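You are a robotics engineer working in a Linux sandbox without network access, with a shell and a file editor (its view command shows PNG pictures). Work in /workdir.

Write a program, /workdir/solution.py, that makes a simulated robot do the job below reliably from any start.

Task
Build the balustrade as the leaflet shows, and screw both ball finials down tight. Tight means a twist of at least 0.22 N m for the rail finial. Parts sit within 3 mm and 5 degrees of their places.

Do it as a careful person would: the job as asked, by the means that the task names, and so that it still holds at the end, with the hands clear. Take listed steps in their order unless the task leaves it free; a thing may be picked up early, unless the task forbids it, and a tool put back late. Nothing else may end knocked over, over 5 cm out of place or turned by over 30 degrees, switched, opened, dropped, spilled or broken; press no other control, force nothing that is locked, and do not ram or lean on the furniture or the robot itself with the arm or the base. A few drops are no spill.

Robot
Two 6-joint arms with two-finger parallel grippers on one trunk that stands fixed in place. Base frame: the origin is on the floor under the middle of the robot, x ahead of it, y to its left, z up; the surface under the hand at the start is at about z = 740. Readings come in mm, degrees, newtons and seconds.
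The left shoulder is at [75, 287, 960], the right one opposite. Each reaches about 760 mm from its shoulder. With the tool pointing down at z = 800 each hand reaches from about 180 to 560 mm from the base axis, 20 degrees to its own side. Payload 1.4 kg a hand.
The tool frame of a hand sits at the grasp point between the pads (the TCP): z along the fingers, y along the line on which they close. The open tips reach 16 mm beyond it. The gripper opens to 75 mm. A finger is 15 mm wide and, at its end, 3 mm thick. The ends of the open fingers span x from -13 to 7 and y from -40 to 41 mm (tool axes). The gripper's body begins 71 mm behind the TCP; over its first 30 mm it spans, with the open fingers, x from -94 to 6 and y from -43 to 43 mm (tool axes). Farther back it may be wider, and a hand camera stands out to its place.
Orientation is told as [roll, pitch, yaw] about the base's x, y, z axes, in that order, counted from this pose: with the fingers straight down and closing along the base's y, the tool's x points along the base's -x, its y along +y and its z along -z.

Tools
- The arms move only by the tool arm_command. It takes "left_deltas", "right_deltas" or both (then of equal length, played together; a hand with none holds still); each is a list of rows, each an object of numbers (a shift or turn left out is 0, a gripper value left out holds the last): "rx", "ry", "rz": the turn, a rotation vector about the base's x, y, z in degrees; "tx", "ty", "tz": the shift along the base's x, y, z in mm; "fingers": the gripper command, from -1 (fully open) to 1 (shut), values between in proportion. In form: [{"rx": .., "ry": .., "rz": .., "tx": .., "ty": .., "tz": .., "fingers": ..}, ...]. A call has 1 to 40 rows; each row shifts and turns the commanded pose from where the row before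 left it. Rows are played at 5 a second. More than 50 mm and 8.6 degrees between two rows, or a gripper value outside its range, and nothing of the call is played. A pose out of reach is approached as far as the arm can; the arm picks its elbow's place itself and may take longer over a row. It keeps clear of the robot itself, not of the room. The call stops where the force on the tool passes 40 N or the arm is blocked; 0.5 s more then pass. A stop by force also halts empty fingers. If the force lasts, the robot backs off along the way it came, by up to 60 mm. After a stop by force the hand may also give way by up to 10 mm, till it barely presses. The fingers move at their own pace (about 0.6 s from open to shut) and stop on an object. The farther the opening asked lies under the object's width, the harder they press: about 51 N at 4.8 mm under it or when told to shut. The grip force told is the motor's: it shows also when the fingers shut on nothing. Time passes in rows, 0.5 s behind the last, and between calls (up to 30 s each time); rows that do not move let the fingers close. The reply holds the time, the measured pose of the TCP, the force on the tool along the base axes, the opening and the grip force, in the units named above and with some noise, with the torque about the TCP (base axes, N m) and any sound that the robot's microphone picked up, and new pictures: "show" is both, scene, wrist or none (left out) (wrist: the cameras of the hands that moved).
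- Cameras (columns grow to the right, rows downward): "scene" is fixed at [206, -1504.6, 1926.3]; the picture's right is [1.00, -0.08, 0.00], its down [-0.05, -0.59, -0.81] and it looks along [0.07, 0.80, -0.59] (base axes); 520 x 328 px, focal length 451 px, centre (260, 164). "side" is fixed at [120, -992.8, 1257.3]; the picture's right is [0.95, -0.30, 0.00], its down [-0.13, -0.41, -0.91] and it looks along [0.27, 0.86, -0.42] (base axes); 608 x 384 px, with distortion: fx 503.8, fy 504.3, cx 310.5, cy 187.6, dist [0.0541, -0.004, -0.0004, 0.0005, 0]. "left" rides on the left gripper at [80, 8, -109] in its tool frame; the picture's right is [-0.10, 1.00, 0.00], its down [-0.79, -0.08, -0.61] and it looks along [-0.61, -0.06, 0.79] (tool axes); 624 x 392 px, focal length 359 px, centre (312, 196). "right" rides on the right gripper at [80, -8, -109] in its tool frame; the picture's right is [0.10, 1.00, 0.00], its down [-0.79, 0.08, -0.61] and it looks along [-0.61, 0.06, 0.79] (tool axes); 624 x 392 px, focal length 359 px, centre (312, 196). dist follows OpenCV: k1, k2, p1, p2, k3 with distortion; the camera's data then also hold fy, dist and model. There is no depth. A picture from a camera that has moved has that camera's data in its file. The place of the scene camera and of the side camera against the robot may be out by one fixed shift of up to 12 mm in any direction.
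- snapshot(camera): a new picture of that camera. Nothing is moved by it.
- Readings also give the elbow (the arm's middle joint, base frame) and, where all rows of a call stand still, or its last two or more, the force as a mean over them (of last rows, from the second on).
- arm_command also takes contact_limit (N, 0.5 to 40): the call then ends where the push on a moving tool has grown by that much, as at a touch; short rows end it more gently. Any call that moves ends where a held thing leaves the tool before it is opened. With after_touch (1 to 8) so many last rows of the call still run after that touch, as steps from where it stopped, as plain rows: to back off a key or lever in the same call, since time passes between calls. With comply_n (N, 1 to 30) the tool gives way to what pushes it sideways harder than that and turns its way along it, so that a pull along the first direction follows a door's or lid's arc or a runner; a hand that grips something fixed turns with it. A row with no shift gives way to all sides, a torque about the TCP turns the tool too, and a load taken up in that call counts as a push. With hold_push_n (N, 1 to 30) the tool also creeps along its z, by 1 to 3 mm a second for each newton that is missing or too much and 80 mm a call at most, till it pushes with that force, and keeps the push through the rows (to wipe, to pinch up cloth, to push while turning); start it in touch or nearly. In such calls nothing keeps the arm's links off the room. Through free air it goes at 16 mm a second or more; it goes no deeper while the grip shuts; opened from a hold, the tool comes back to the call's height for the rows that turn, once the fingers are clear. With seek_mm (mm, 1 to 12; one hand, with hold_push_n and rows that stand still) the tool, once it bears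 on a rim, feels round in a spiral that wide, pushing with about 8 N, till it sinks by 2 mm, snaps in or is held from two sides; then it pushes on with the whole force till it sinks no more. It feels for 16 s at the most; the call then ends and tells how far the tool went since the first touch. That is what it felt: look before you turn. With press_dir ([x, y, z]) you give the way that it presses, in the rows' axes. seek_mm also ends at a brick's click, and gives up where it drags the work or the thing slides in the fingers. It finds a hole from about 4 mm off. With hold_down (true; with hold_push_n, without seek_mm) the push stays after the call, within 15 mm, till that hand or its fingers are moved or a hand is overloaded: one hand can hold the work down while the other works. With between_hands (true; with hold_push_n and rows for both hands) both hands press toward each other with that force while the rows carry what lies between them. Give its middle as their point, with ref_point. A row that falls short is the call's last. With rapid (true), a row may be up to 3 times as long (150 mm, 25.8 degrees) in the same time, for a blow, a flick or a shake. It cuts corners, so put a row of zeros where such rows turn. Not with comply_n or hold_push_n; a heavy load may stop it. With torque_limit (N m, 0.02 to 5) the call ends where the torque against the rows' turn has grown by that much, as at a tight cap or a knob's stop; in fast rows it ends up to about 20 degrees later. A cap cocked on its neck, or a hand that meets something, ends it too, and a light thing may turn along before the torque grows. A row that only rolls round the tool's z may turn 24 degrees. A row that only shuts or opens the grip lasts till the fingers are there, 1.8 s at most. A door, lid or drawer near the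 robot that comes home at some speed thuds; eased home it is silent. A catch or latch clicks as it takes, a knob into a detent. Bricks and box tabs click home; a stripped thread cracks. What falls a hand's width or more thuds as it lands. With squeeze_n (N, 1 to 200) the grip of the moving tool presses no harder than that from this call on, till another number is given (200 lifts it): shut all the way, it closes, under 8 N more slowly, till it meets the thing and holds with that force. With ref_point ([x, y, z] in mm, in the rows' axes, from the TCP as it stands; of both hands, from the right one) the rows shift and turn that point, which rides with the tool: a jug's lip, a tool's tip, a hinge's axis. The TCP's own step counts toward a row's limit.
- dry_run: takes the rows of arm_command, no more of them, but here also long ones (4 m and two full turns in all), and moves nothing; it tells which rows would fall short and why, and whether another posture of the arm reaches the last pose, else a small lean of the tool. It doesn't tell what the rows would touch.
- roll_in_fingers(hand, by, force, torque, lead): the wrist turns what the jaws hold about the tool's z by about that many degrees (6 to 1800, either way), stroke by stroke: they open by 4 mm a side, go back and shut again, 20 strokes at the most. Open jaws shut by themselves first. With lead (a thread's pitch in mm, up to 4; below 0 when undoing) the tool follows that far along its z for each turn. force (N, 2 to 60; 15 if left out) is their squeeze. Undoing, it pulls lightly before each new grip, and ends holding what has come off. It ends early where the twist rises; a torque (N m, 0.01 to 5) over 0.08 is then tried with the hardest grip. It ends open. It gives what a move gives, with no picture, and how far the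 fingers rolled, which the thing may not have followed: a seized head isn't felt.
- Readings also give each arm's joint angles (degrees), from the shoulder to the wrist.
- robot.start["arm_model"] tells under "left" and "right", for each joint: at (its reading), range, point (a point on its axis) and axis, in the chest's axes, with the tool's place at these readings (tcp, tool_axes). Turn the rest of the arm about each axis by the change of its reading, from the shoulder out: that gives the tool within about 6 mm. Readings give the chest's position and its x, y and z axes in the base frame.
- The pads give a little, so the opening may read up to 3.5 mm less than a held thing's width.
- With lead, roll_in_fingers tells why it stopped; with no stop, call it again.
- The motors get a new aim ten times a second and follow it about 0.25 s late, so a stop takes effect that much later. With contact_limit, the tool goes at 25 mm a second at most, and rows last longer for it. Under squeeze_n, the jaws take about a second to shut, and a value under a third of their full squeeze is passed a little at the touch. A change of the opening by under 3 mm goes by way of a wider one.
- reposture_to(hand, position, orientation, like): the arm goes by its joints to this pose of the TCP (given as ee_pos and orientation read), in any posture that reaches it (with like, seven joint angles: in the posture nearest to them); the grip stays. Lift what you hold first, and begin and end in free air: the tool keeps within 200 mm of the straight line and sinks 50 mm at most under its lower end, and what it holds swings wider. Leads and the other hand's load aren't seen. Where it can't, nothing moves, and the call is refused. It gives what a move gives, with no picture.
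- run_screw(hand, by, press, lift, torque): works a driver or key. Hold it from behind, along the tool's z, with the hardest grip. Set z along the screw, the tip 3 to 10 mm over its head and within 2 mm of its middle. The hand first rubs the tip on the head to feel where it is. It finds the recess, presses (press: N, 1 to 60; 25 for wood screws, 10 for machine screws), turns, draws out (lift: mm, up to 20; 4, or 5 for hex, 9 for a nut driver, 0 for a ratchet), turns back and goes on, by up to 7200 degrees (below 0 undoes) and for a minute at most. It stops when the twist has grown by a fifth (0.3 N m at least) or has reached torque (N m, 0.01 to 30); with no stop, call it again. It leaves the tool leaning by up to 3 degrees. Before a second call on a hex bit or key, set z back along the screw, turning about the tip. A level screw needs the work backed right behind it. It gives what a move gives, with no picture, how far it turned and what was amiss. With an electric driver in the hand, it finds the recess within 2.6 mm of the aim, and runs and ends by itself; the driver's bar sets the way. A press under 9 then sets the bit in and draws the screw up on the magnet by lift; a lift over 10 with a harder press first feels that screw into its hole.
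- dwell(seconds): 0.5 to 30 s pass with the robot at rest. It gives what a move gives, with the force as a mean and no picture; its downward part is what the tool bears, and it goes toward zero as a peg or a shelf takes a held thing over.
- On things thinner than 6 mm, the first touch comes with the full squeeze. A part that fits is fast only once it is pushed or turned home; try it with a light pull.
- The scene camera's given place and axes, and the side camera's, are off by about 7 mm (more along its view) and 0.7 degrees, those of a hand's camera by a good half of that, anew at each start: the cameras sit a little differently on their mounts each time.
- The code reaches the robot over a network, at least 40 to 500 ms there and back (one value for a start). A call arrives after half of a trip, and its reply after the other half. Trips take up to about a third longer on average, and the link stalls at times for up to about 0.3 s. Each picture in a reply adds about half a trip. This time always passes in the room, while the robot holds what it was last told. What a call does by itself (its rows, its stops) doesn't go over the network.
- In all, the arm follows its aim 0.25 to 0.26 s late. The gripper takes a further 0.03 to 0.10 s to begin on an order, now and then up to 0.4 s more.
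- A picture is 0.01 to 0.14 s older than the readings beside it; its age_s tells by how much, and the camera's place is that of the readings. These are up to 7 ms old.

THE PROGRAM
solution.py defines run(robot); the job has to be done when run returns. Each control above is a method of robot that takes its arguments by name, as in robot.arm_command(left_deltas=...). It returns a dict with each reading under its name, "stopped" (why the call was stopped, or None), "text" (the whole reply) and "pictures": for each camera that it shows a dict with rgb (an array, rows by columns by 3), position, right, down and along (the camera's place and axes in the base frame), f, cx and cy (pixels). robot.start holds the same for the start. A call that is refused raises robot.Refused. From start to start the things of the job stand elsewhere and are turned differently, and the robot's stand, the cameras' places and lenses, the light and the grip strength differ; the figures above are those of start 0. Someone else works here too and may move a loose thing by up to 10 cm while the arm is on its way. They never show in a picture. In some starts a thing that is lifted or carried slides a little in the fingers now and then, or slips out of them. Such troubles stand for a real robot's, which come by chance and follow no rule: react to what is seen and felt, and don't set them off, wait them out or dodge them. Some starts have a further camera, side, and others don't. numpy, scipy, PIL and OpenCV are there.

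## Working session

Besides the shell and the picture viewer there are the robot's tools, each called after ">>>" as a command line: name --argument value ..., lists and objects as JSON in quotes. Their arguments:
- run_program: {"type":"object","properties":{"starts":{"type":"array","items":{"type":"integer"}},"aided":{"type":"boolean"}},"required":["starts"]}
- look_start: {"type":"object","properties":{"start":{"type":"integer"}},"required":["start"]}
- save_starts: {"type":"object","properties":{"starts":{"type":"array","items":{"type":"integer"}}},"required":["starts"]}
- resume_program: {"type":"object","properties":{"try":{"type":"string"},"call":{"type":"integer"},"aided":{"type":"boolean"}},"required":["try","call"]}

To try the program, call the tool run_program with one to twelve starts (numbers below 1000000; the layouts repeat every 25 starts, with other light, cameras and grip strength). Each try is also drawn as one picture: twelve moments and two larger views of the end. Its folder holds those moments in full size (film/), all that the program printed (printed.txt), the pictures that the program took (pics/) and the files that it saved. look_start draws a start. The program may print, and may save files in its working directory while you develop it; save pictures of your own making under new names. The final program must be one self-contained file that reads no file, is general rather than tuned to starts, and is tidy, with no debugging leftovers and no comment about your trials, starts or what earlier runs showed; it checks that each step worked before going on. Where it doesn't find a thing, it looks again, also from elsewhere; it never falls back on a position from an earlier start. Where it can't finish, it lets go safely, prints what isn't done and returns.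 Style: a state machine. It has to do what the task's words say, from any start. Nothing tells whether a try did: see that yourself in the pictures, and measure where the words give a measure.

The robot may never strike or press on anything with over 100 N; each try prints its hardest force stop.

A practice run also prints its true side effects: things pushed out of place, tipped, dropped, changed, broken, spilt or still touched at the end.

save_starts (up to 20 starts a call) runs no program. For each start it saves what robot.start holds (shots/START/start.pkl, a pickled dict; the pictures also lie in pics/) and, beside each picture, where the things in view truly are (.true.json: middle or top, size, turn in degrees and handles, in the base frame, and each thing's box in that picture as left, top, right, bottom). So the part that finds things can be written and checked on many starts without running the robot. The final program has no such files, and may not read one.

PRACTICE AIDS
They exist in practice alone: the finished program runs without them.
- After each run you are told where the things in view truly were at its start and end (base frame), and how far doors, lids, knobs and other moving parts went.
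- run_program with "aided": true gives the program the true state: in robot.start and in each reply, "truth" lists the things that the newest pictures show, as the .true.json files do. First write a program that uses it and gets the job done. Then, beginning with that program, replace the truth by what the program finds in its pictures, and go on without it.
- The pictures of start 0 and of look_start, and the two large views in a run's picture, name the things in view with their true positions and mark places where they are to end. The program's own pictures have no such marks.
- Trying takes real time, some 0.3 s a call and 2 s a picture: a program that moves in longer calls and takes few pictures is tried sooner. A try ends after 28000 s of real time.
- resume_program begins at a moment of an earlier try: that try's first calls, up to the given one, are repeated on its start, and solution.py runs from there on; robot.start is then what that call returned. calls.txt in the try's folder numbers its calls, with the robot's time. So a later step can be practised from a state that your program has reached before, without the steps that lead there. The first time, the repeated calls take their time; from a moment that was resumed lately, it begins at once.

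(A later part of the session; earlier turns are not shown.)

```bash
cd /workdir && cat src/20_* src/50_*; ls src; awk 'length>120{print FILENAME":"FNR": "length}' src/*.py | wc -l;  awk 'length>125{print FILENAME":"FNR": "length}' src/*.py | wc -l
```

```text
# ---------------------------------------------------------------- the arms' build

SIDES = {"left": 1, "right": -1}
JOINT_AXES = (2, 1, 1, 1, 0, 2)
LINKS = np.array([[20, 0, 0], [0, 0, 264], [245, 0, 60], [0, 0, -74], [0, 0, 0], [-44, 0, -166.3]])
JOINT_LOW = np.array([-148.0, -88, -58, -178, -88, -118])
JOINT_HIGH = np.array([148.0, 118, 85, -2, 88, 118])
# Degrees by which a joint trails its command, against its motion and one-sidedly: unloaded, and per N m of load.
FRICTION = np.array([[0.42, 0.35, 0.15, 0.74, 0.82, 0.87], [0, 0.12, 0.16, 0.47, 0.95, 0]])
SAG = np.array([[0, 0.09, -0.08, -0.06, 0.03, 0], [0, -0.02, -0.02, 0.09, -0.42, 0]])
LASH = np.array([-0.15, -0.05, -0.03, -0.06, -0.16, -0.2])
STIFFNESS = np.array([1.4, 1.4, 1.4, 0.175, 0.175, 0.175])  # N m per degree
CAMERA_AXES = Rotation.from_matrix([[-0.0974, -0.787, -0.6093], [0.9953, -0.0772, -0.0595],
                                    [-0.0002, -0.6121, 0.7908]]).as_matrix()
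CAMERA_PLACE = np.array([80.0, 7.9, -109.9])
FULL_GAP = 75.0
TRUEST_POSE = np.array([0.0, 30, -7, -23, 0, 0])            # where the tool's place is read without error

# Balls (x, y, z, radius) that fill a hand, in tool axes; a finger's y counts from its inner face.
FINGER_BALLS = np.array(
    [[x, thick / 2, z, max(thick / 2, 2.5)]
     for z, back, thick, count in [(13.5, -2, 3, 2), (8, -7, 4, 3), (1, -13, 5, 3), (-7, -17, 6, 3), (-16, -22, 8, 3),
                                   (-28, -30, 13, 3), (-42, -46, 19, 3), (-58, -94, 24, 5)]
     for x in np.linspace(back + max(thick / 2, 2.5), 7.5 - max(thick / 2, 2.5), count)])
PALM_BALLS = np.array(
    [[x, y, -78, 12] for x in (-84, -64, -44, -24, -4) for y in (-33, -11, 11, 33)]
    + [[-44, 0, z, 31] for z in (-105, -135, -165)] + [[-78, 0, -98, 20]]
    + [[x, x / 11, -123, 8] for x in (-5, 10, 25, 40, 55)] + [[87, 8, -121, 21]], float)
# The robot's shelf, trunk and shoulders, with the allowance that its own guard keeps round them.
ROBOT_BODY = [Solid(np.array([-20.0, 0, 822.5]), (183, 41.5, 436), 20, about(0, 90)), cylinder([-120, 0, 1300], 45, 800),
              cylinder([60, 300, 945], 58, 200), cylinder([60, -300, 945], 58, 200)]


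class Build:
    """One arm's kinematics, with the errors of its joint readings, its camera's mount and its stand."""

    # joint offsets, camera shift and turn, stand shift and turn, joint flex per N m, offsets that pass with the posture
    USUAL = np.r_[0, 0.05, 0.1, 0, 0, 0.5, np.zeros(10), -0.9, 0, 0, 0.04, 0.08, 0.37, 0.62, np.zeros(7)]
    SPREAD = np.r_[0.45, 0.35, 0.3, 2.7, 1.6, 2, 3, 2.2, 4, 0.3, 0.3, 0.3, 0.8, 0.8, 0.6, 0.15, 0.3, 1e-3,
                   1e-3, 0.01, 0.02, 0.08, 0.08, 1e-3, 0.09, 0.08, 0.08, 0.13, 0.13, 0.15]

    def __init__(self, side, errors=USUAL):
        self.side, self.errors, self.offsets = side, errors, errors[:6]
        mirror = np.diag([1.0, side, 1.0])
        self.camera_place = mirror @ CAMERA_PLACE + errors[6:9]
        self.camera_axes = mirror @ CAMERA_AXES @ np.diag([side, 1.0, 1.0]) @ turn(errors[9:12])
        self.root, self.root_axes = np.array([60.0, 300.0 * side, 960.0]), np.eye(3)
        ideal = self.chain(TRUEST_POSE)[0][6]
        self.root_axes = turn(errors[15:18])
        self.root = self.root + ideal - self.tool(TRUEST_POSE)[0] + errors[12:15]
        self.offsets = errors[:6] + errors[24:]

    def chain(self, angles):
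        """Places and axes of the six joints and of the tool, for true joint angles."""
        place, axes = np.broadcast_to(self.root, angles.shape[:-1] + (3,)), self.root_axes
        places, frames = [place], []
        for j in range(6):
            axes = axes @ about(JOINT_AXES[j], angles[..., j])
            place = place + axes @ LINKS[j]
            places.append(place)
            frames.append(axes)
        return places, frames + [axes @ TOOL_DOWN]

    def burden(self, joints):
        """The torque (N m) that the arm's own weight puts on each joint."""
        places, frames = self.chain(joints)
        weights = [((places[1] + places[2]) / 2, 1.47), ((places[2] + places[3]) / 2, 0.98),
                   ((places[3] + places[4]) / 2, 0.47), (places[4] - 20 * frames[4][..., 2], 0.4),
                   (places[6] + frames[6] @ [-44, 0, -100], 0.7)]
        torque = np.zeros(joints.shape)
        for j in range(1, 5):
            lever = sum(mass * (place - places[j]) for place, mass in weights[j - 1:])
            axis = frames[j][..., JOINT_AXES[j]]
            torque[..., j] = 9.81e-3 * (lever[..., 0] * axis[..., 1] - lever[..., 1] * axis[..., 0])
        return torque

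    def misreading(self, joints, way=0.0):
        """True minus read joint angles: a fixed offset, bending under the arm's weight, and backlash."""
        return self.offsets + self.errors[18:24] * self.burden(joints) + LASH * way

    def tool(self, joints, way=0.0):
        places, frames = self.chain(joints + self.misreading(joints, way))
        return places[6], frames[6]

    def camera(self, joints, way=0.0):
        place, axes = self.tool(joints, way)
        return place + axes @ self.camera_place, axes @ self.camera_axes

    def slopes(self, joints):
        """How the tool and the camera shift (mm) and turn (degrees) with each of the errors."""
        builds = [self] + [Build(self.side, self.errors + nudge) for nudge in 1e-3 * np.eye(len(self.errors))]
        place, axes = map(np.array, zip(*[build.tool(joints) for build in builds]))
        eye = place + apply(axes, [build.camera_place for build in builds])
        eye_axes = axes @ [build.camera_axes for build in builds]
        return [1e3 * np.c_[p[1:] - p[0], turn_vector(a[1:] @ a[0].T)].T for p, a in ((place, axes), (eye, eye_axes))]

    def solve(self, place, axes):
        """The joint readings that put the tool at a pose; NaN where it is out of reach."""
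        wrist = (place - 44 * axes[..., 0] - 166.3 * axes[..., 2] - self.root) @ self.root_axes
        yaw = heading(wrist)
        m = about(2, -yaw) @ self.root_axes.T @ axes @ TOOL_DOWN
        pitch = np.arctan2(m[..., 0, 2], m[..., 2, 2])
        out = np.hypot(wrist[..., 0], wrist[..., 1]) - 20 + 74 * np.sin(pitch)
        up = wrist[..., 2] + 74 * np.cos(pitch)
        span, upper, fore = np.hypot(out, up), 264.0, np.hypot(245, 60)
        with np.errstate(invalid="ignore"):
            shoulder = np.arctan2(out, up) - np.arccos((upper ** 2 + span ** 2 - fore ** 2) / (2 * upper * span))
            elbow = np.arccos((span ** 2 - upper ** 2 - fore ** 2) / (2 * upper * fore)) - np.arctan2(245, 60)
        angles = np.degrees(np.stack([np.radians(yaw), shoulder, elbow, pitch - shoulder - elbow,
                                      np.arcsin(np.clip(-m[..., 1, 2], -1, 1)),
                                      np.arctan2(m[..., 1, 0], m[..., 1, 1])], -1))
        return angles - self.misreading(angles)

    def jacobian(self, joints):
        """Tool motion (m and rad) per radian of each joint."""
        places, frames = self.chain(joints)
        axes = np.array([frames[j][:, JOINT_AXES[j]] for j in range(6)])
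        return np.vstack([np.cross(axes, places[6] - np.array(places[:6])).T / 1000, axes.T])

    def balls(self, joints, gap, load=()):
        """Balls that fill the hand, its load and the arm, for each row of joints; the fingers come first."""
        places, frames = self.chain(joints + self.misreading(joints))
        finger = FINGER_BALLS + [0, gap / 2, 0, 0]
        hand = np.vstack([finger, finger * [1, -1, 1, 1], PALM_BALLS * [1, self.side, 1, 1], np.reshape(load, (-1, 4))])
        arm = [(places[4] + 55 * frames[3][..., 0], 38), (places[4] + 30 * frames[3][..., 2], 36), (places[3], 40)]
        arm += [(places[3] + share * (places[2] - places[3]), 38) for share in (0.2, 0.4, 0.6, 0.8, 1.0)]
        centres = np.concatenate([places[6][:, None] + hand[:, :3] @ inverse(frames[6]),
                                  np.stack([centre for centre, _ in arm], 1)], 1)
        radii = np.r_[hand[:, 3], [radius for _, radius in arm]]
        return np.concatenate([centres, np.broadcast_to(radii[:, None], centres.shape[:2] + (1,))], -1)


def joint_room(joints):
    """Degrees to the nearest end of a joint's range; negative out of reach."""
    return np.nan_to_num(np.minimum(joints - JOINT_LOW, JOINT_HIGH - joints).min(-1), nan=-99.0)


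IDEAL = {name: Build(side, 0 * Build.USUAL) for name, side in SIDES.items()}


def read_joints(reply, name):
    """Joint readings in this program's convention, sharpened by the finer reading of the tool's place."""
    q, side = reply[name + "_joint angles"], SIDES[name]
    joints = np.array([-side * q[0], q[1], q[3] - 90, q[4] - 90, side * (q[5] - 90), side * q[6]])
    jacobian = IDEAL[name].jacobian(joints)[:3] * np.radians(1000)
    miss = reply[name + "_ee_pos"] - IDEAL[name].tool(joints)[0]
    return joints + jacobian.T @ np.linalg.solve(jacobian @ jacobian.T + 9 * np.eye(3), miss)


# ---------------------------------------------------------------- finding things in a picture

SURFACES = ("other", "table", "board", "rest", "holder", "leaflet", "frame")
# What can be sighted, with the half size (mm) to which its crop is scaled. A tip is a rod's end, an eye a rail's hole.
SPANS = {"cover": 26, "sleeve": 25, "cup": 24, "bead": 21, "urn": 31, "collar": 19, "finial": 24,
         "tip": 15, "stud": 14, "shoulder": 20, "hole": 14, "eye": 21}
SHEET, SHEET_FOCAL = (368, 544), 359.4     # the finder sees each picture in stereographic projection


@dataclass(eq=False)
class Sighting:
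    """A round part's middle, or a feature of a rod, the base or the rail, in the camera's axes."""
    kind: str
    ray: np.ndarray
    distance: float
    blur: float         # likely error, as a share of the thing's span
    axis: np.ndarray
    sense: float        # how surely the axis points to the part's top
    quality: float


def fold(x, n=2):
    count, rows, columns, _ = x.shape
    return x.reshape(count, rows // n, n, columns // n, n, -1).swapaxes(2, 3).reshape(count, rows // n, columns // n, -1)


def unfold(x):
    count, rows, columns, _ = x.shape
    return x.reshape(count, rows, columns, 2, 2, -1).swapaxes(2, 3).reshape(count, 2 * rows, 2 * columns, -1)


def encode(pictures, n):
    """Log brightness and coarser hue, in cells of n x n pixels."""
    light = np.log(pictures + np.float32(12)) - np.float32(4.5)
    grey = fold(light @ np.full((3, 1), 1 / 3, np.float32), n)
    hue = fold(light) @ np.tile(np.float32([[2.5, -3], [0, 6], [-2.5, -3]]) / 4, (4, 1)) - np.float32([0.8, 0])
    return np.concatenate([3 * grey - 2.3 * grey.mean(3, keepdims=True), fold(hue, n // 2)], 3)


def softmax(x):
    odds = np.exp(x - x.max(-1, keepdims=True))
    return odds / odds.sum(-1, keepdims=True)


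def sheet_grid(step):
    rows, columns = (np.arange((step - 1) / 2, size, step) - (size - 1) / 2 for size in SHEET)
    return np.stack(np.meshgrid(columns, rows), -1)


def sheet_rays(spots):
    spots = spots / (2 * SHEET_FOCAL)
    return unit(np.concatenate([2 * spots, 1 - np.sum(spots ** 2, -1, keepdims=True)], -1))


def unpack_weights(name):
    """A net's layers by name: weights (taps, inputs, outputs) and biases."""
    data, layers, at = lzma.decompress(base64.b85decode("".join(WEIGHTS[name].split()))), {}, 0
    while at < len(data):
        label, *shape, step = struct.unpack_from("<8s3Hf", data, at)
        biases = np.frombuffer(data, np.float32, shape[2], at + 18)
        steps = np.frombuffer(data, np.int8, np.prod(shape), at + 18 + biases.nbytes)
        layers[label.decode().strip()] = steps.reshape(shape) * np.float32(step), biases
        at += 18 + biases.nbytes + steps.nbytes
    return layers


class Net:
    def __init__(self, name):
        self.layers = unpack_weights(name)

    def layer(self, name, x, stretch=1):
        weights, bias = self.layers[name]
        if len(weights) == 1:
            return x @ weights[0] + bias
        _, rows, columns, _ = x.shape
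        x = np.pad(x, ((0, 0), (stretch, stretch), (stretch, stretch), (0, 0)))
        return sum((x[:, tap // 3 * stretch:, tap % 3 * stretch:][:, :rows, :columns] @ weights[tap]
                    for tap in range(9)), bias)

    def rectified(self, name, x, stretch=1):
        return self.layer(name, np.maximum(x, 0), stretch)

    def block(self, name, x, stretch=1):
        return x + self.rectified(name + "2", self.rectified(name + "1", x, stretch), stretch)


class Finder(Net):
    """For each cell of 4 x 4 pixels: what it shows, and the middle and size of the thing that it belongs to."""

    def __call__(self, picture):
        fine = self.block("a", self.layer("stem", encode(picture[None], 4)))
        middle = self.block("b", self.layer("down1", fold(fine)))
        coarse = self.block("d", self.block("c", self.layer("down2", fold(middle))), 2)
        middle = self.block("e", middle + unfold(self.layer("up2", coarse)))
        answer = self.layer("out", self.block("f", fine + unfold(self.layer("up1", middle))))[0]
        return softmax(answer[..., :13]), 16 * answer[..., 13:15], 24 * np.exp(answer[..., 15])


class Gauge(Net):
    """For each crop of 48 x 48 pixels: kind, shift of the middle, blur, size and axis of the thing in it."""

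    def __call__(self, crops):
        x = self.rectified("a", self.layer("stem", encode(crops, 2)))
        x = self.block("c", self.layer("down2", fold(self.block("b", self.rectified("down1", fold(x))))))
        x = self.block("d", self.layer("gather", fold(self.rectified("down3", fold(x)), 3)))
        x = self.layer("out", x)[:, 0, 0]
        return (softmax(x[:, :13]), 0.2 * x[:, 13:15], 0.05 * np.exp(np.clip(x[:, 15], -2, 3)), 0.2 * x[:, 16],
                0.5 * x[:, 17:23][:, [[0, 3, 4], [3, 1, 5], [4, 5, 2]]], 0.5 * x[:, 23:26])


class Eye:
    """The finder proposes things; the gauge homes in on each, in crops that stand upright."""

    def __init__(self):
        self.finder, self.gauge = Finder("finder"), Gauge("gauge")
        rays = sheet_rays(sheet_grid(1))
        self.tangents = (rays[..., :2] / rays[..., 2:]).astype(np.float32)

    def candidates(self, view):
        """Rays and angular sizes of likely things. The view keeps the map of surfaces."""
        source = self.tangents * np.float32(view.focal) + view.lens()[:2, 2].astype(np.float32)
        odds, shifts, sizes = self.finder(cv2.remap(view.rgb, source, None, cv2.INTER_LINEAR))
        rays = unit(np.dstack([*np.meshgrid(*(np.arange(n // 4) for n in view.rgb.shape[1::-1])),
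                               np.ones(np.array(view.rgb.shape[:2]) // 4)]) @ np.linalg.inv(view.lens(4)).T)
        cells = (2 * SHEET_FOCAL * rays[..., :2] / (1 + rays[..., 2:]) + np.array(SHEET[::-1]) / 2) / 4 - 0.5
        view.surfaces = cv2.remap(odds, cells.astype(np.float32), None, cv2.INTER_LINEAR,
                                  borderMode=cv2.BORDER_REPLICATE)[..., :len(SURFACES)]
        shares = odds[..., len(SURFACES):].sum(2)
        voters = shares > 0.3
        spots, sizes, shares = (sheet_grid(4) + shifts)[voters], sizes[voters], shares[voters]
        groups, found = cKDTree(spots).query_ball_point(spots, 2 + 0.35 * sizes), []
        free = np.ones(len(spots), bool)
        for first in np.argsort([-shares[group].sum() for group in groups]):
            group = groups[first]
            if free[first] and shares[group].sum() > 1 + sizes[first] ** 2 / 400:
                spot, size = np.average(spots[group], 0, shares[group]), np.median(sizes[group])
                free &= norm(spots - spot) > 0.7 * size
                ray = sheet_rays(spot)
                found.append((ray, size * (1 + ray[2]) / (2 * SHEET_FOCAL)))
        return found[:40]

    def measure(self, view, rays, sizes, up, mirror):
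        """One pass of the gauge; all that it tells is turned into the camera's axes."""
        right = unit(np.cross(1e-4 * EX - up, rays))
        frames = np.stack([mirror * right, np.cross(rays, right), rays], 2)
        crops = []
        for frame, pitch in zip(frames, sizes / 34):
            warp = view.lens() @ frame @ [[pitch, 0, -47.5 * pitch], [0, pitch, -47.5 * pitch], [0, 0, 1]]
            crop = cv2.warpPerspective(view.rgb, warp, (96, 96), flags=cv2.WARP_INVERSE_MAP | cv2.INTER_LINEAR)
            crops.append(cv2.GaussianBlur(cv2.resize(crop, (48, 48), interpolation=cv2.INTER_AREA), (3, 3), 0.4))
        odds, shifts, blurs, growth, spreads, tops = self.gauge(np.array(crops))
        rays = unit(apply(frames, np.c_[shifts * sizes[:, None], np.ones(len(rays))]))
        return rays, sizes * np.exp(np.clip(growth, -0.5, 0.5)), odds, blurs, frames @ spreads @ inverse(frames), apply(frames, tops)

    def read(self, view, up, expected=()):
        """The sightings in a view; `expected` adds candidates where things are thought to be."""
        candidates = self.candidates(view) + list(expected)
        if not candidates:
            return []
        rays, sizes = map(np.array, zip(*candidates))
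        for mirror in (1, -1):
            rays, sizes, odds, *_ = self.measure(view, rays, sizes, up, mirror)
            keep = []
            for i in np.argsort(odds[:, 0]):
                if odds[i, 0] < 0.9 and all(norm(rays[keep] - rays[i]) > 0.15 * sizes[i]):
                    keep.append(i)
            if not keep:
                return []
            rays, sizes = rays[keep], sizes[keep]
        passes = [self.measure(view, rays, sizes, up, mirror) for mirror in (1, -1)]
        found = []
        for before, ray, size, odds, blur, spread, top in zip(rays, *(np.mean(pair, 0) for pair in zip(*passes))):
            kind = list(SPANS)[odds[1:].argmax()]
            blur = np.hypot(blur, norm(ray - before) / size / 2)
            axis = np.linalg.eigh(spread)[1][:, 2]
            quality = odds[1:].max() * min(1.0, 0.07 / blur) * min(1.0, size * view.focal / 12)
            found.append(Sighting(kind, unit(ray), SPANS[kind] / size, blur,
                                  axis * np.copysign(1, axis @ top), abs(axis @ top), quality))
        found.sort(key=lambda sighting: -sighting.quality)
        return [s for i, s in enumerate(found) if s.quality > 0.3 and view.shows(s.ray, -5) and not any(
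            norm(s.ray - better.ray) * s.distance < (0.6 if better.kind == s.kind else 0.2) * SPANS[s.kind]
            for better in found[:i])]


10_geometry.py
20_kinematics.py
30_arm.py
40_parts.py
50_eye.py
60_chart.py
62_floor.py
65_scene.py
70_planner.py
72_towing.py
75_lookout.py
78_hands.py
85_job.py
41
19
```

```bash
cd /workdir && cat src/60_* src/62_*
```

```text
# ---------------------------------------------------------------- where things are

MARKED_BY = {kind: kind for kind in ROUND_KINDS} | {"rod": "tip", "rail": "eye"}


def standing_levels(kind):
    """Heights at which a sighted thing is found when it stands upright."""
    if kind in ROUND_KINDS:
        return [floor + SHAPES[kind].height / 2 for floor in (TABLE_Z, BOARD_Z)]
    return [TABLE_Z + offset[2] for feature, offset in BASE_FEATURES if feature == kind][:1]


@dataclass(eq=False)
class Mark:
    """A point that is followed from picture to picture. In a hand, its place and axis count in tool axes."""
    kind: str
    carrier: Arm = None
    credit: float = 0.0
    seen: int = -1          # number of the last picture that showed it
    levelled: bool = False
    spread: np.ndarray = field(default_factory=lambda: np.zeros((3, 3)))
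    top: np.ndarray = field(default_factory=lambda: np.zeros(3))

    def vote(self, axis, sense, weight):
        self.spread = 0.9 * self.spread + weight * np.outer(axis, axis)
        self.top = 0.9 * self.top + weight * sense * axis

    def axis(self):
        axis = np.linalg.eigh(self.spread)[1][:, 2]
        sense = axis @ self.top / (np.trace(self.spread) + 1e-9)
        if self.kind in ROUND_KINDS and not self.carrier and abs(axis[2]) < 0.4:    # a lying part slopes one way only
            sense += np.clip(12 * axis[2] * np.cos(np.radians(SHAPES[self.kind].lying[0])), -0.8, 0.8)
        return axis * np.copysign(1, sense)


class Chart:
    """A Kalman filter over both arms' build errors and all marks. The base is one mark: x, y and yaw."""

    def __init__(self, arms, seats):
        self.arms, self.seats, self.marks, self.pictures = arms, seats, [], 0
        self.rough, self.started = True, 0      # whether this is a first pass, and how many marks were started
        self.matched = []                       # the known marks in the last picture, once for each feature shown
        self.seeking_base = False               # whether the base may have left the place where it was
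        self.postures = {arm: np.zeros(6) for arm in arms}
        self.state = np.tile(Build.USUAL, 2)
        self.doubt = np.diag(np.tile(Build.SPREAD, 2) ** 2)
        self.rebuild()

    def slot(self, owner):
        if isinstance(owner, Arm):
            return len(Build.USUAL) * self.arms.index(owner) + np.arange(len(Build.USUAL))
        return 2 * len(Build.USUAL) + 3 * self.marks.index(owner) + np.arange(3)

    def value(self, mark):
        return self.state[self.slot(mark)]

    def place(self, mark):
        if mark.carrier is None:
            return self.value(mark)
        place, axes = mark.carrier.pose()
        return place + axes @ self.value(mark)

    def sigma(self, mark):
        return np.sqrt(np.diag(self.doubt)[self.slot(mark)])

    def of(self, *kinds):
        """Marks outside the hands, the most trusted first."""
        return sorted((m for m in self.marks if m.kind in kinds and m.carrier is None), key=lambda m: (-m.credit, -m.seen))

    def add(self, mark, value, sigma):
        self.marks.append(mark)
        self.started += 1
        self.state, self.doubt = np.r_[self.state, value], np.pad(self.doubt, (0, 3))
        self.doubt[self.slot(mark), self.slot(mark)] = np.square(sigma)
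        return mark

    def loosen(self, marks, shift, twist=(0, 0, 0), pivot=np.zeros(3)):
        """The marks may have moved as one body: by this much along each axis, and by this much about the pivot."""
        moves = [riding(self.value(mark) - pivot) for mark in marks]
        moves = np.vstack([np.vstack([move[:2] * [1, 1, 0, 0, 0, 1], np.eye(6)[5]]) if mark.kind == "base" else move
                           for mark, move in zip(marks, moves)]) * np.r_[shift, twist]
        slots = np.ravel([self.slot(mark) for mark in marks])
        self.doubt[np.ix_(slots, slots)] += moves @ moves.T

    def drop(self, *marks):
        for mark in marks:
            if mark in self.marks:
                keep = np.setdiff1d(np.arange(len(self.state)), self.slot(mark))
                self.state, self.doubt = self.state[keep], self.doubt[np.ix_(keep, keep)]
                self.marks.remove(mark)

    def features(self):
        """All that a picture may show: (mark, kind, offset on the base)."""
        return [(mark, kind, offset) for mark in self.marks
                for kind, offset in (BASE_FEATURES if mark.kind == "base" else [(mark.kind, None)])]

    def expected(self, view):
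        """Rays and angular sizes of the features that should be in the picture."""
        place, axes = view.camera()
        seen = [((Base(self.value(mark)).point(offset[0], offset[2]) if mark.kind == "base" else self.place(mark)) - place) @ axes
                for mark, _, offset in self.features()]
        return [(unit(v), SPANS[kind] / norm(v)) for v, (_, kind, _) in zip(seen, self.features())
                if view.shows(v, 0) and 50 < norm(v) < 450]

    def linearise(self, view, state, pairs):
        """Misses (across the ray, and in log distance), their slopes and their noise for (sighting, feature) pairs."""
        builds = {arm: Build(arm.build.side, state[self.slot(arm)]) for arm in view.slopes}
        eye, eye_axes = builds[view.arm].camera(view.joints, view.way)
        hands = {arm: build.tool(arm.joints, arm.leaning()) for arm, build in builds.items() if arm.held}
        misses, slopes, noises = [], [], []
        for sighting, (mark, _, offset) in pairs:
            slot, moves = self.slot(mark), np.zeros((3, len(state)))
            point, moves[:, slot] = state[slot], np.eye(3)
            if mark.kind == "base":
                lever = about(2, point[2]) @ offset
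                point, moves[:, slot[2]] = np.r_[point[:2], TABLE_Z] + lever, riding(lever)[:, 5]
            elif mark.carrier:
                hand, moves[:, slot] = hands[mark.carrier]
                point = hand + moves[:, slot] @ point
                moves[:, self.slot(mark.carrier)] = riding(point - hand) @ view.slopes[mark.carrier][0]
            moves[:, self.slot(view.arm)] -= riding(point - eye) @ view.slopes[view.arm][1]
            seen = (point - eye) @ eye_axes
            across, distance = turn_onto(sighting.ray)[:, :2].T, norm(seen)
            misses.append(np.r_[-across @ seen / distance, np.log(sighting.distance / distance)])
            slopes.append(np.vstack([across - np.outer(across @ seen, seen) / distance ** 2, seen / distance]) @ eye_axes.T @ moves / distance)
            bearing = np.hypot(sighting.blur * SPANS[sighting.kind], 0.25) / sighting.distance
            noises.append([bearing, bearing, 0.015 + 0.8 * sighting.blur])
        return np.ravel(misses), np.vstack(slopes), np.ravel(noises) ** 2

    def pair_up(self, view, sightings):
        """The likeliest set of pairs: each match narrows down where the other things should appear."""
        pairs = [(s, feature) for s in sightings for feature in self.features() if feature[1] == s.kind]
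        if not pairs:
            return []
        misses, slopes, noises = self.linearise(view, self.state, pairs)
        every = np.arange(len(pairs))

        def gains(misses, spread):
            blocks, each = spread.reshape(len(pairs), 3, -1, 3)[every, :, every], misses.reshape(-1, 3)
            surprise = np.sum(each * np.linalg.solve(blocks, each[..., None])[..., 0], 1)
            return np.where(np.abs(each).max(1) < 0.5, -0.5 * (surprise + np.linalg.slogdet(blocks + 1e-12 * np.eye(3))[1]) - 1, -1)

        def follow_from(first, misses, spread):
            chosen, total, free = [], 0.0, np.ones(len(pairs), bool)
            while (gain := gains(misses, spread)[first]) > 0 and free[first]:
                chosen, total = chosen + [pairs[first]], total + gain
                free &= [s is not pairs[first][0] and (f[0] is not pairs[first][1][0] or f[2] is not pairs[first][1][2]) for s, f in pairs]
                rows = 3 * first + np.arange(3)
                pull = np.linalg.solve(spread[np.ix_(rows, rows)], spread[rows]).T
                misses, spread = misses - pull @ misses[rows], spread - pull @ spread[rows] + np.diag(np.isin(np.arange(len(misses)), rows))
                first = np.argmax(np.where(free, gains(misses, spread), -9))
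            return total, chosen

        spread = slopes @ self.doubt @ slopes.T + 2 * np.diag(noises)
        return max((follow_from(first, misses, spread) for first in np.argsort(-gains(misses, spread))[:6]),
                   key=lambda outcome: outcome[0])[1]

    def absorb(self, view, sightings):
        """Takes in a picture: corrects builds and marks, starts new marks and discredits those that are gone."""
        self.pictures += 1
        postures = {arm: arm.joints for arm in self.arms if arm.held} | {view.arm: view.joints}
        self.age(postures)
        view.slopes = {arm: arm.build.slopes(joints) for arm, joints in postures.items()}
        pairs = self.pair_up(view, sightings)
        place, axes = view.camera()
        for sighting in sightings:
            point = place + axes @ sighting.ray * sighting.distance
            if all(sighting is not paired for paired, _ in pairs) and self.could_be_new(sighting, point):
                mark = self.add(Mark(sighting.kind), point, 100)
                pairs.append((sighting, (mark, mark.kind, None)))
        if pairs:
            self.correct(view, pairs)
        axes = view.camera()[1]
        for sighting, (mark, _, _) in pairs:
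            mark.credit, mark.seen = min(mark.credit + sighting.quality, 3.0), self.pictures
            axis = axes @ sighting.axis @ (mark.carrier.pose()[1] if mark.carrier else np.eye(3))
            mark.vote(axis, sighting.sense, sighting.quality * (0.03 / sighting.blur) ** 2)
            self.level(mark)
        self.matched = [mark for _, (mark, _, _) in pairs if mark.credit > 1]
        self.rebuild()
        self.discredit(view, sightings)
        self.find_base()

    def could_be_new(self, sighting, point):
        """Whether an unmatched sighting is clear, and lies where such a thing can be."""
        kind, slack = sighting.kind, 10 + 0.12 * sighting.distance
        if sighting.quality < 0.5 or sighting.distance > 800 or norm(point[:2]) > 950 or point[2] < TABLE_Z - slack:
            return False
        if kind in BASE_KINDS:
            return (self.seeking_base or not self.of("base")) and abs(point[2] - standing_levels(kind)[0]) < slack
        if any(mark.carrier and mark.kind == kind and norm(self.place(mark) - point) < 45 for mark in self.marks):
            return False
        seats = [Base(self.value(mark)).point(seat.x + end, 0) for mark in self.of("base") for seat in self.seats
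                 for end in ((-POST_X, POST_X) if seat.kind == "rail" else (0,)) if seat.tried and MARKED_BY[seat.kind] == kind]
        if any(norm((point - seat)[:2]) < slack for seat in seats):
            return True
        return point[2] < (TABLE_Z + ROD_TOP if kind == "tip" else BOARD_Z + 30) + slack

    def age(self, postures):
        """All drifts a little from picture to picture, and an arm's passing offsets fade as it moves."""
        for arm, joints in postures.items():
            slot, kept = self.slot(arm)[24:], 0.93 * np.exp(-np.abs(joints - self.postures[arm]).max() / 20)
            self.postures[arm] = joints
            self.state[slot] *= kept
            self.doubt[slot] *= kept
            self.doubt[:, slot] *= kept
            self.doubt[slot, slot] += (1 - kept ** 2) * Build.SPREAD[24:] ** 2
        drifts = [[0.08, 0.08, 0.02 if mark.levelled or mark.kind == "base" else 0.08] for mark in self.marks]
        self.doubt += np.diag(np.r_[np.tile(0.008 * Build.SPREAD, 2), np.ravel(drifts)] ** 2)
        self.rebuild()

    def rebuild(self):
        for arm in self.arms:
            arm.build = Build(arm.build.side, self.state[self.slot(arm)])

    def correct(self, view, pairs):
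        state = self.state
        for round_ in range(3):
            misses, slopes, noises = self.linearise(view, state, pairs)
            if round_:
                noises = noises * np.repeat(np.maximum(1, np.sum((misses ** 2 / noises).reshape(-1, 3), 1) / 5), 3)
            gain = np.linalg.solve(slopes @ self.doubt @ slopes.T + np.diag(noises), slopes @ self.doubt).T
            state = self.state + gain @ (misses + slopes @ (state - self.state))
        doubt = self.doubt - gain @ slopes @ self.doubt
        self.state, self.doubt = state, (doubt + doubt.T) / 2
        self.rebuild()

    def level(self, mark):
        """Pins an upright thing's height, once only one of its usual heights fits."""
        if self.rough or mark.levelled or mark.carrier or (mark.kind in ROUND_KINDS and abs(mark.axis()[2]) < 0.985):
            return
        slot = self.slot(mark)[2]
        height, sigma = self.state[slot], self.sigma(mark)[2]
        fitting = [z for z in standing_levels(mark.kind) if abs(z - height) < 2.5 * sigma + 1]
        if len(fitting) == 1 and (sigma < 2 or mark.kind not in ROUND_KINDS):
            gain = self.doubt[slot] / (sigma ** 2 + 0.1)
            self.state, self.doubt = self.state + gain * (fitting[0] - height), self.doubt - np.outer(gain, self.doubt[slot])
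            mark.levelled = True

    def discredit(self, view, sightings):
        """A mark loses credit where the picture shows bare furniture, or another thing, in its place."""
        place, axes = view.camera()
        for mark in self.of(*SPANS):
            point = self.value(mark)
            seen = (point - place) @ axes
            if mark.seen == self.pictures or not view.shows(seen, 15) or norm(seen) > 600:
                continue
            bare = view.bare_at(point - 10 * mark.axis() * (mark.kind in ("tip", "stud", "shoulder")))
            taken = any(norm(np.cross(seen, s.ray)) < 0.7 * SPANS[mark.kind] and s.quality > 0.7
                        and abs(s.distance - norm(seen)) < 0.15 * norm(seen) for s in sightings)
            if self.sigma(mark).max() < 12 + 0.02 * norm(seen) and (bare or taken):
                mark.credit -= min(1.6, 350 / norm(seen)) * (1 if bare else 0.6)
                if mark.credit <= 0:
                    self.drop(mark)

    def find_base(self):
        """Joins stray holes, shoulders and studs into a base, which replaces one that is being sought."""
        strays, old = self.of(*BASE_KINDS), self.of("base")
        if len(strays) < 3 or (old and not self.seeking_base):
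            return
        points = np.array([self.value(mark)[:2] for mark in strays])
        guesses = np.array([(i, offset[0]) for i, mark in enumerate(strays) for kind, offset in BASE_FEATURES if kind == mark.kind])
        index, along = guesses[:, 0].astype(int), guesses[:, 1]
        a, b = np.nonzero((along[:, None] > along) & (index[:, None] != index))
        ways = unit(points[index[a]] - points[index[b]])
        centres = (points[index[a]] + points[index[b]] - ways * (along[a] + along[b])[:, None]) / 2
        fits = norm(centres[:, None] + ways[:, None] * along[:, None] - points[index]) < 9
        scores = fits @ [min(strays[i].credit, 1.5) for i in index] * fits[np.arange(len(a)), a]
        for mark in old:
            scores[norm(centres - self.value(mark)[:2]) > 150] = 0
        if len(a) and scores.max() > 2.6:
            best = scores.argmax()
            yaw = self.value(old[0])[2] if old else 0
            yaw += (heading(ways[best]) - yaw + 90) % 180 - 90
            sigma = 3 + 2 * min(self.sigma(strays[i]).max() for i in index[fits[best]])
            self.drop(*old, *strays)
            self.add(Mark("base", credit=3.0, seen=self.pictures), np.r_[centres[best], yaw], [sigma, sigma, 4])

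    def start_over(self):
        """Keeps the estimates as first guesses only, so that pictures taken before calibration can be taken in anew."""
        self.rough = False
        self.drop(*[mark for mark in self.marks if mark.credit < 1.2])
        self.doubt = np.diag(np.r_[np.tile(Build.SPREAD, 2), np.full(3 * len(self.marks), 8.0)] ** 2)
        for mark in self.marks:
            mark.credit = 0.1
        self.rebuild()


# ---------------------------------------------------------------- the furniture

@dataclass(frozen=True)
class Piece:
    """A surface as seen from above: its level, and what each of SURFACES, seen through that level, says of it."""
    level: float
    votes: tuple
    half: tuple = ()
    count: int = 0


PIECES = {"table": Piece(TABLE_Z, (-0.1, 1, -1, -1, -1, -1, -1)),
          "board": Piece(BOARD_Z, (-0.02, -2, 1, -0.5, 0, -0.2, 0), (148.5, 114), 2),
          "rest": Piece(BOARD_Z, (-0.02, -2, -1, 1, 0, -0.2, 0), (25, 120), 1),
          "holder": Piece(779.0, (-0.02, -2, -2, -1, 1, -0.2, 0), (18, 85), 1),
          "leaflet": Piece(742.0, (-0.02, -2, -2, -1, 0, 1, 0), (12, 212), 1)}     # the strip behind its lower edge


class Floor:
    """The bench from above: for each surface, how well the pictures agree that it lies in each cell."""

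    CELL, SHEET = 4.0, 540
    GRID = np.dstack(np.meshgrid(np.arange(-160, 1000, CELL), np.arange(-900, 900, CELL))).astype(np.float32)

    def __init__(self):
        self.tallies = {surface: np.zeros((2,) + self.GRID.shape[:2], np.float32) for surface in PIECES}
        self.searched = np.zeros(self.GRID.shape[:2], bool)     # seen to be bare since a part went missing

    def absorb(self, view):
        place, axes = view.camera()
        x, y = np.moveaxis(self.GRID - place[:2].astype(np.float32), -1, 0)
        nearness = 200 ** 2 / (x * x + y * y + float(place[2] - BOARD_Z) ** 2 + 150 ** 2)
        nearness *= x * float(axes[0, 2]) + y * float(axes[1, 2]) + float((BOARD_Z - place[2]) * axes[2, 2]) > 40

        def from_above(picture, level):
            warp = view.lens(4) @ axes.T @ np.c_[self.CELL * EX, self.CELL * EY, np.r_[self.GRID[0, 0], level] - place]
            return cv2.warpPerspective(picture, warp, x.shape[::-1], flags=cv2.WARP_INVERSE_MAP | cv2.INTER_LINEAR)

        for surface, piece in PIECES.items():
            votes = nearness * from_above(view.surfaces @ np.float32(piece.votes), piece.level)
            self.tallies[surface] = self.tallies[surface] / (1 + 0.4 * np.abs(votes)) + [votes, np.abs(votes)]
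        self.searched |= (from_above(view.bareness(), BOARD_Z - 5) > 0.7) & (nearness > 0.12)

    def evidence(self, surface):
        return self.tallies[surface][0] / (self.tallies[surface][1] + 0.03)

    def fit(self, surface):
        """The poses (x, y, yaw) at which such pieces best fill their places, with bare bench before and beside them."""
        piece, evidence, poses = PIECES[surface], self.evidence(surface), []
        size = np.round(2 * np.array(piece.half) / self.CELL).astype(int)
        middle = np.array(evidence.shape[::-1]) / 2

        def best_at(yaw):
            axes = about(2, yaw)[:2, :2]
            warp = np.c_[axes, middle - axes @ np.full(2, self.SHEET / 2)]
            sheet = cv2.warpAffine(evidence, warp, (self.SHEET,) * 2, flags=cv2.WARP_INVERSE_MAP | cv2.INTER_LINEAR)
            inner = cv2.boxFilter(sheet, -1, size, anchor=(0, 0), normalize=False)
            outer = cv2.boxFilter(sheet, -1, size + [4, 8], anchor=(4, 4), normalize=False)
            shown = cv2.boxFilter(np.maximum(sheet, 0), -1, size, anchor=(0, 0)) > 0.04
            _, score, _, corner = cv2.minMaxLoc(np.where(shown, 2 * inner - outer, -np.inf))
            return score, *(self.GRID[0, 0] + self.CELL * (warp @ np.r_[corner + (size - 1) / 2, 1])), yaw

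        for _ in range(piece.count):
            best = max(map(best_at, np.arange(-60, 120, 4.0)))
            for step in (2, 1, 0.5):
                best = max(best, best_at(best[3] - step), best_at(best[3] + step))
            if best[0] > -size.prod():
                poses.append(np.array(best[1:]))
                evidence[(np.abs((self.GRID - best[1:3]) @ about(2, best[3])[:2, :2]) < piece.half).all(-1)] = -1
        return poses

    def bare_spots(self):
        """Points of the table and the boards with bare surface all around."""
        spots = []
        for surface in ("table", "board"):
            bare = cv2.erode((self.evidence(surface) > 0.5).astype(np.uint8), np.ones((15, 15)))[::5, ::5] > 0
            spots.append(np.c_[self.GRID[::5, ::5][bare], np.full(bare.sum(), PIECES[surface].level)])
        return np.vstack(spots)

    def hiding_places(self):
        """Points on or beside the known bench where a part could still lie unseen."""
        bench = np.maximum(self.evidence("table"), self.evidence("board")) > 0.5
        near = cv2.blur(bench.astype(np.float32), (61, 61)) > 0.2
        unseen = cv2.erode((near & ~self.searched).astype(np.uint8), np.ones((3, 3)))[::2, ::2] > 0
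        return np.c_[self.GRID[::2, ::2][unseen], np.full(unseen.sum(), BOARD_Z + 10)]

    def give_up_around(self, point):
        self.searched |= norm(self.GRID - point[:2]) < 90


def furniture(surface, pose):
    """The solids of a piece at a pose, with some allowance for the pose's error."""
    axes, foot = about(2, pose[2]), np.r_[pose[:2], TABLE_Z]
    boxes = {"board": [([0, 0, 7.5], (151, 116.5, 7.5), 0)],
             "rest": [([0, 0, 6], (28, 135, 6.5), 0)] + [([0, y, 11], (28, 28, 11), 0) for y in (-90, 90)],
             "holder": [([0, 0, 27], (20, 88, 12), 0)],
             "leaflet": [([67, 0, 132], (156, 245, 8), 61.5), ([155, 0, 65], (85, 245, 65), 0)]}[surface]
    return [Solid(foot + axes @ centre, half, 0, axes @ about(1, -slope)) for centre, half, slope in boxes]
```

```bash
cd /workdir && awk 'length>120{print substr(FILENAME,5,2)":"FNR":"$0}' src/*.py
```

```text
20:30:ROBOT_BODY = [Solid(np.array([-20.0, 0, 822.5]), (183, 41.5, 436), 20, about(0, 90)), cylinder([-120, 0, 1300], 45, 800),
30:27:        return np.array([[self.focal / shrink, 0, (columns - 1) / 2], [0, self.focal / shrink, (rows - 1) / 2], [0, 0, 1]])
30:107:        counts = 1 + np.maximum(norm(np.diff(places, axis=0)) / 46, norm(turn_vector(axes[1:] @ inverse(axes[:-1]))) / 8)
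30:144:        return self.follow(self.build.solve(start + shares * (place - start), turn(shares * twist) @ start_axes), **options)
30:147:        """Comes in from `back` again and again, with the command trimmed each time, until the tool rests on the spot."""
30:194:        return np.min([clearance(balls, solids), self.room_from_robot(joints, balls, gap), self.room_from_other(balls)], 0)
30:197:        """Clearance from the robot's body and the other upper arm, by the raw readings that the robot's guard goes by."""
50:24:    return x.reshape(count, rows // n, n, columns // n, n, -1).swapaxes(2, 3).reshape(count, rows // n, columns // n, -1)
50:153:        return rays, sizes * np.exp(np.clip(growth, -0.5, 0.5)), odds, blurs, frames @ spreads @ inverse(frames), apply(frames, tops)
60:68:        return sorted((m for m in self.marks if m.kind in kinds and m.carrier is None), key=lambda m: (-m.credit, -m.seen))
60:100:        seen = [((Base(self.value(mark)).point(offset[0], offset[2]) if mark.kind == "base" else self.place(mark)) - place) @ axes
60:125:            slopes.append(np.vstack([across - np.outer(across @ seen, seen) / distance ** 2, seen / distance]) @ eye_axes.T @ moves / distance)
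60:141:            return np.where(np.abs(each).max(1) < 0.5, -0.5 * (surprise + np.linalg.slogdet(blocks + 1e-12 * np.eye(3))[1]) - 1, -1)
60:147:                free &= [s is not pairs[first][0] and (f[0] is not pairs[first][1][0] or f[2] is not pairs[first][1][2]) for s, f in pairs]
60:150:                misses, spread = misses - pull @ misses[rows], spread - pull @ spread[rows] + np.diag(np.isin(np.arange(len(misses)), rows))
60:194:                 for end in ((-POST_X, POST_X) if seat.kind == "rail" else (0,)) if seat.tried and MARKED_BY[seat.kind] == kind]
60:237:            self.state, self.doubt = self.state + gain * (fitting[0] - height), self.doubt - np.outer(gain, self.doubt[slot])
60:262:        guesses = np.array([(i, offset[0]) for i, mark in enumerate(strays) for kind, offset in BASE_FEATURES if kind == mark.kind])
65:59:        return bool(base) and point[2] > TABLE_Z + BEAM_TOP and any(norm((point - base.point(x, 0))[:2]) < 10 for x in xs)
65:179:        old = np.array([min((point for _, point, _ in part.landmarks()), key=lambda point: norm(point - place)) for place in new])
70:81:        """Tries the hand all round the part, tipped by each of `tips`; it must be able to turn back by `sweep` steps."""
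70:82:        turns = (about(2, np.arange(0, 360, 180 if part.kind == "rail" else step))[:, None] @ about(1, tips)).reshape(-1, 3, 3)
70:109:        seat = min(self.scene.open_seats(part.kind), key=lambda seat: norm(self.scene.base.point(seat.x, seat.z) - part.centre))
70:123:        return self.stances(part, grips, things, seat.hover - seat.z, drops, wanted, sweep=7 if seat.kind == "finial" else 1)
70:184:                    relays = relays + [(put, self.cheapest(take, onward, grips)[0] + RELAY_COST) for take, put in zip(takes, puts)]
70:191:        """A move for a part that the hand cannot get at: a neighbour is taken away, or it is gripped tightly or askew."""
70:201:            ranked.append((6 + self.picking(moved, grips).costs.min() + abs(moved.tilt - part.tilt) / 8 - moved.play / 8, moved))
70:213:        ends = [(rest, 2.0 * lying) for lying in {part.kind in LONG_KINDS, part.kind in LONG_KINDS or bool(part.tilt > 50)}
70:232:        """The pose for setting the held part down, and how far over it to let go: as planned, elsewhere, or where it was."""
70:235:        for rests in ([move.rest] if move.rest else [], self.rests(kind, kind in LONG_KINDS), self.rests(kind, True), [move.part]):
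72:29:    """For any pose of the base: how many cells of the floor it shares with these solids, and with a margin round them."""
72:33:        self.cells = np.array([cv2.convertScaleAbs(cv2.filter2D(taken, -1, ground_map(Base(np.array([0, 0, yaw])).footing(), patch)))
72:37:        x, y, yaw = np.moveaxis(np.round((poses - [*Floor.GRID[0, 0], 0]) / [Floor.CELL, Floor.CELL, 3]).astype(int), -1, 0)
72:112:                return (*self.hold_for(end, pull), end, pull), [part for part in parts if clearance(part.balls(), swept) < 10]
72:125:                (start + share * np.r_[pull, 0], loose + Base(towed(scene.base.pose, end, share * pull)).posts()) for share in shares]
72:126:            costs = np.max([Planner.strain(arm, np.tile(place, (len(axes), 1)), axes, 50, floors, solids) for place, solids in stops], 0)
75:4:SURVEY = np.array([[40.0, -10, 15, -10, 5, 0], [25, 0, 20, -25, -40, 105], [-10, 10, 5, -20, -30, 85], [0, 0, 5, -15, 5, 10],
78:66:        """Lets go without strain in the arm, and rises off the part, at least until it would be at this height if held."""
78:150:        arm.follow(arm.build.solve(place + radius * swell * about(2, angles)[:, :, 0], twists @ axes), push=-0.8 * radius * UP, rest=1)
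78:223:        """Opens an empty hand, and rises until hand and load are clear. A part that sticks on the base is left there."""
85:60:        self.seat = next((seat for seat in scene.seats if seat.kind == "finial" and seat.filled and not seat.tight), None)
```

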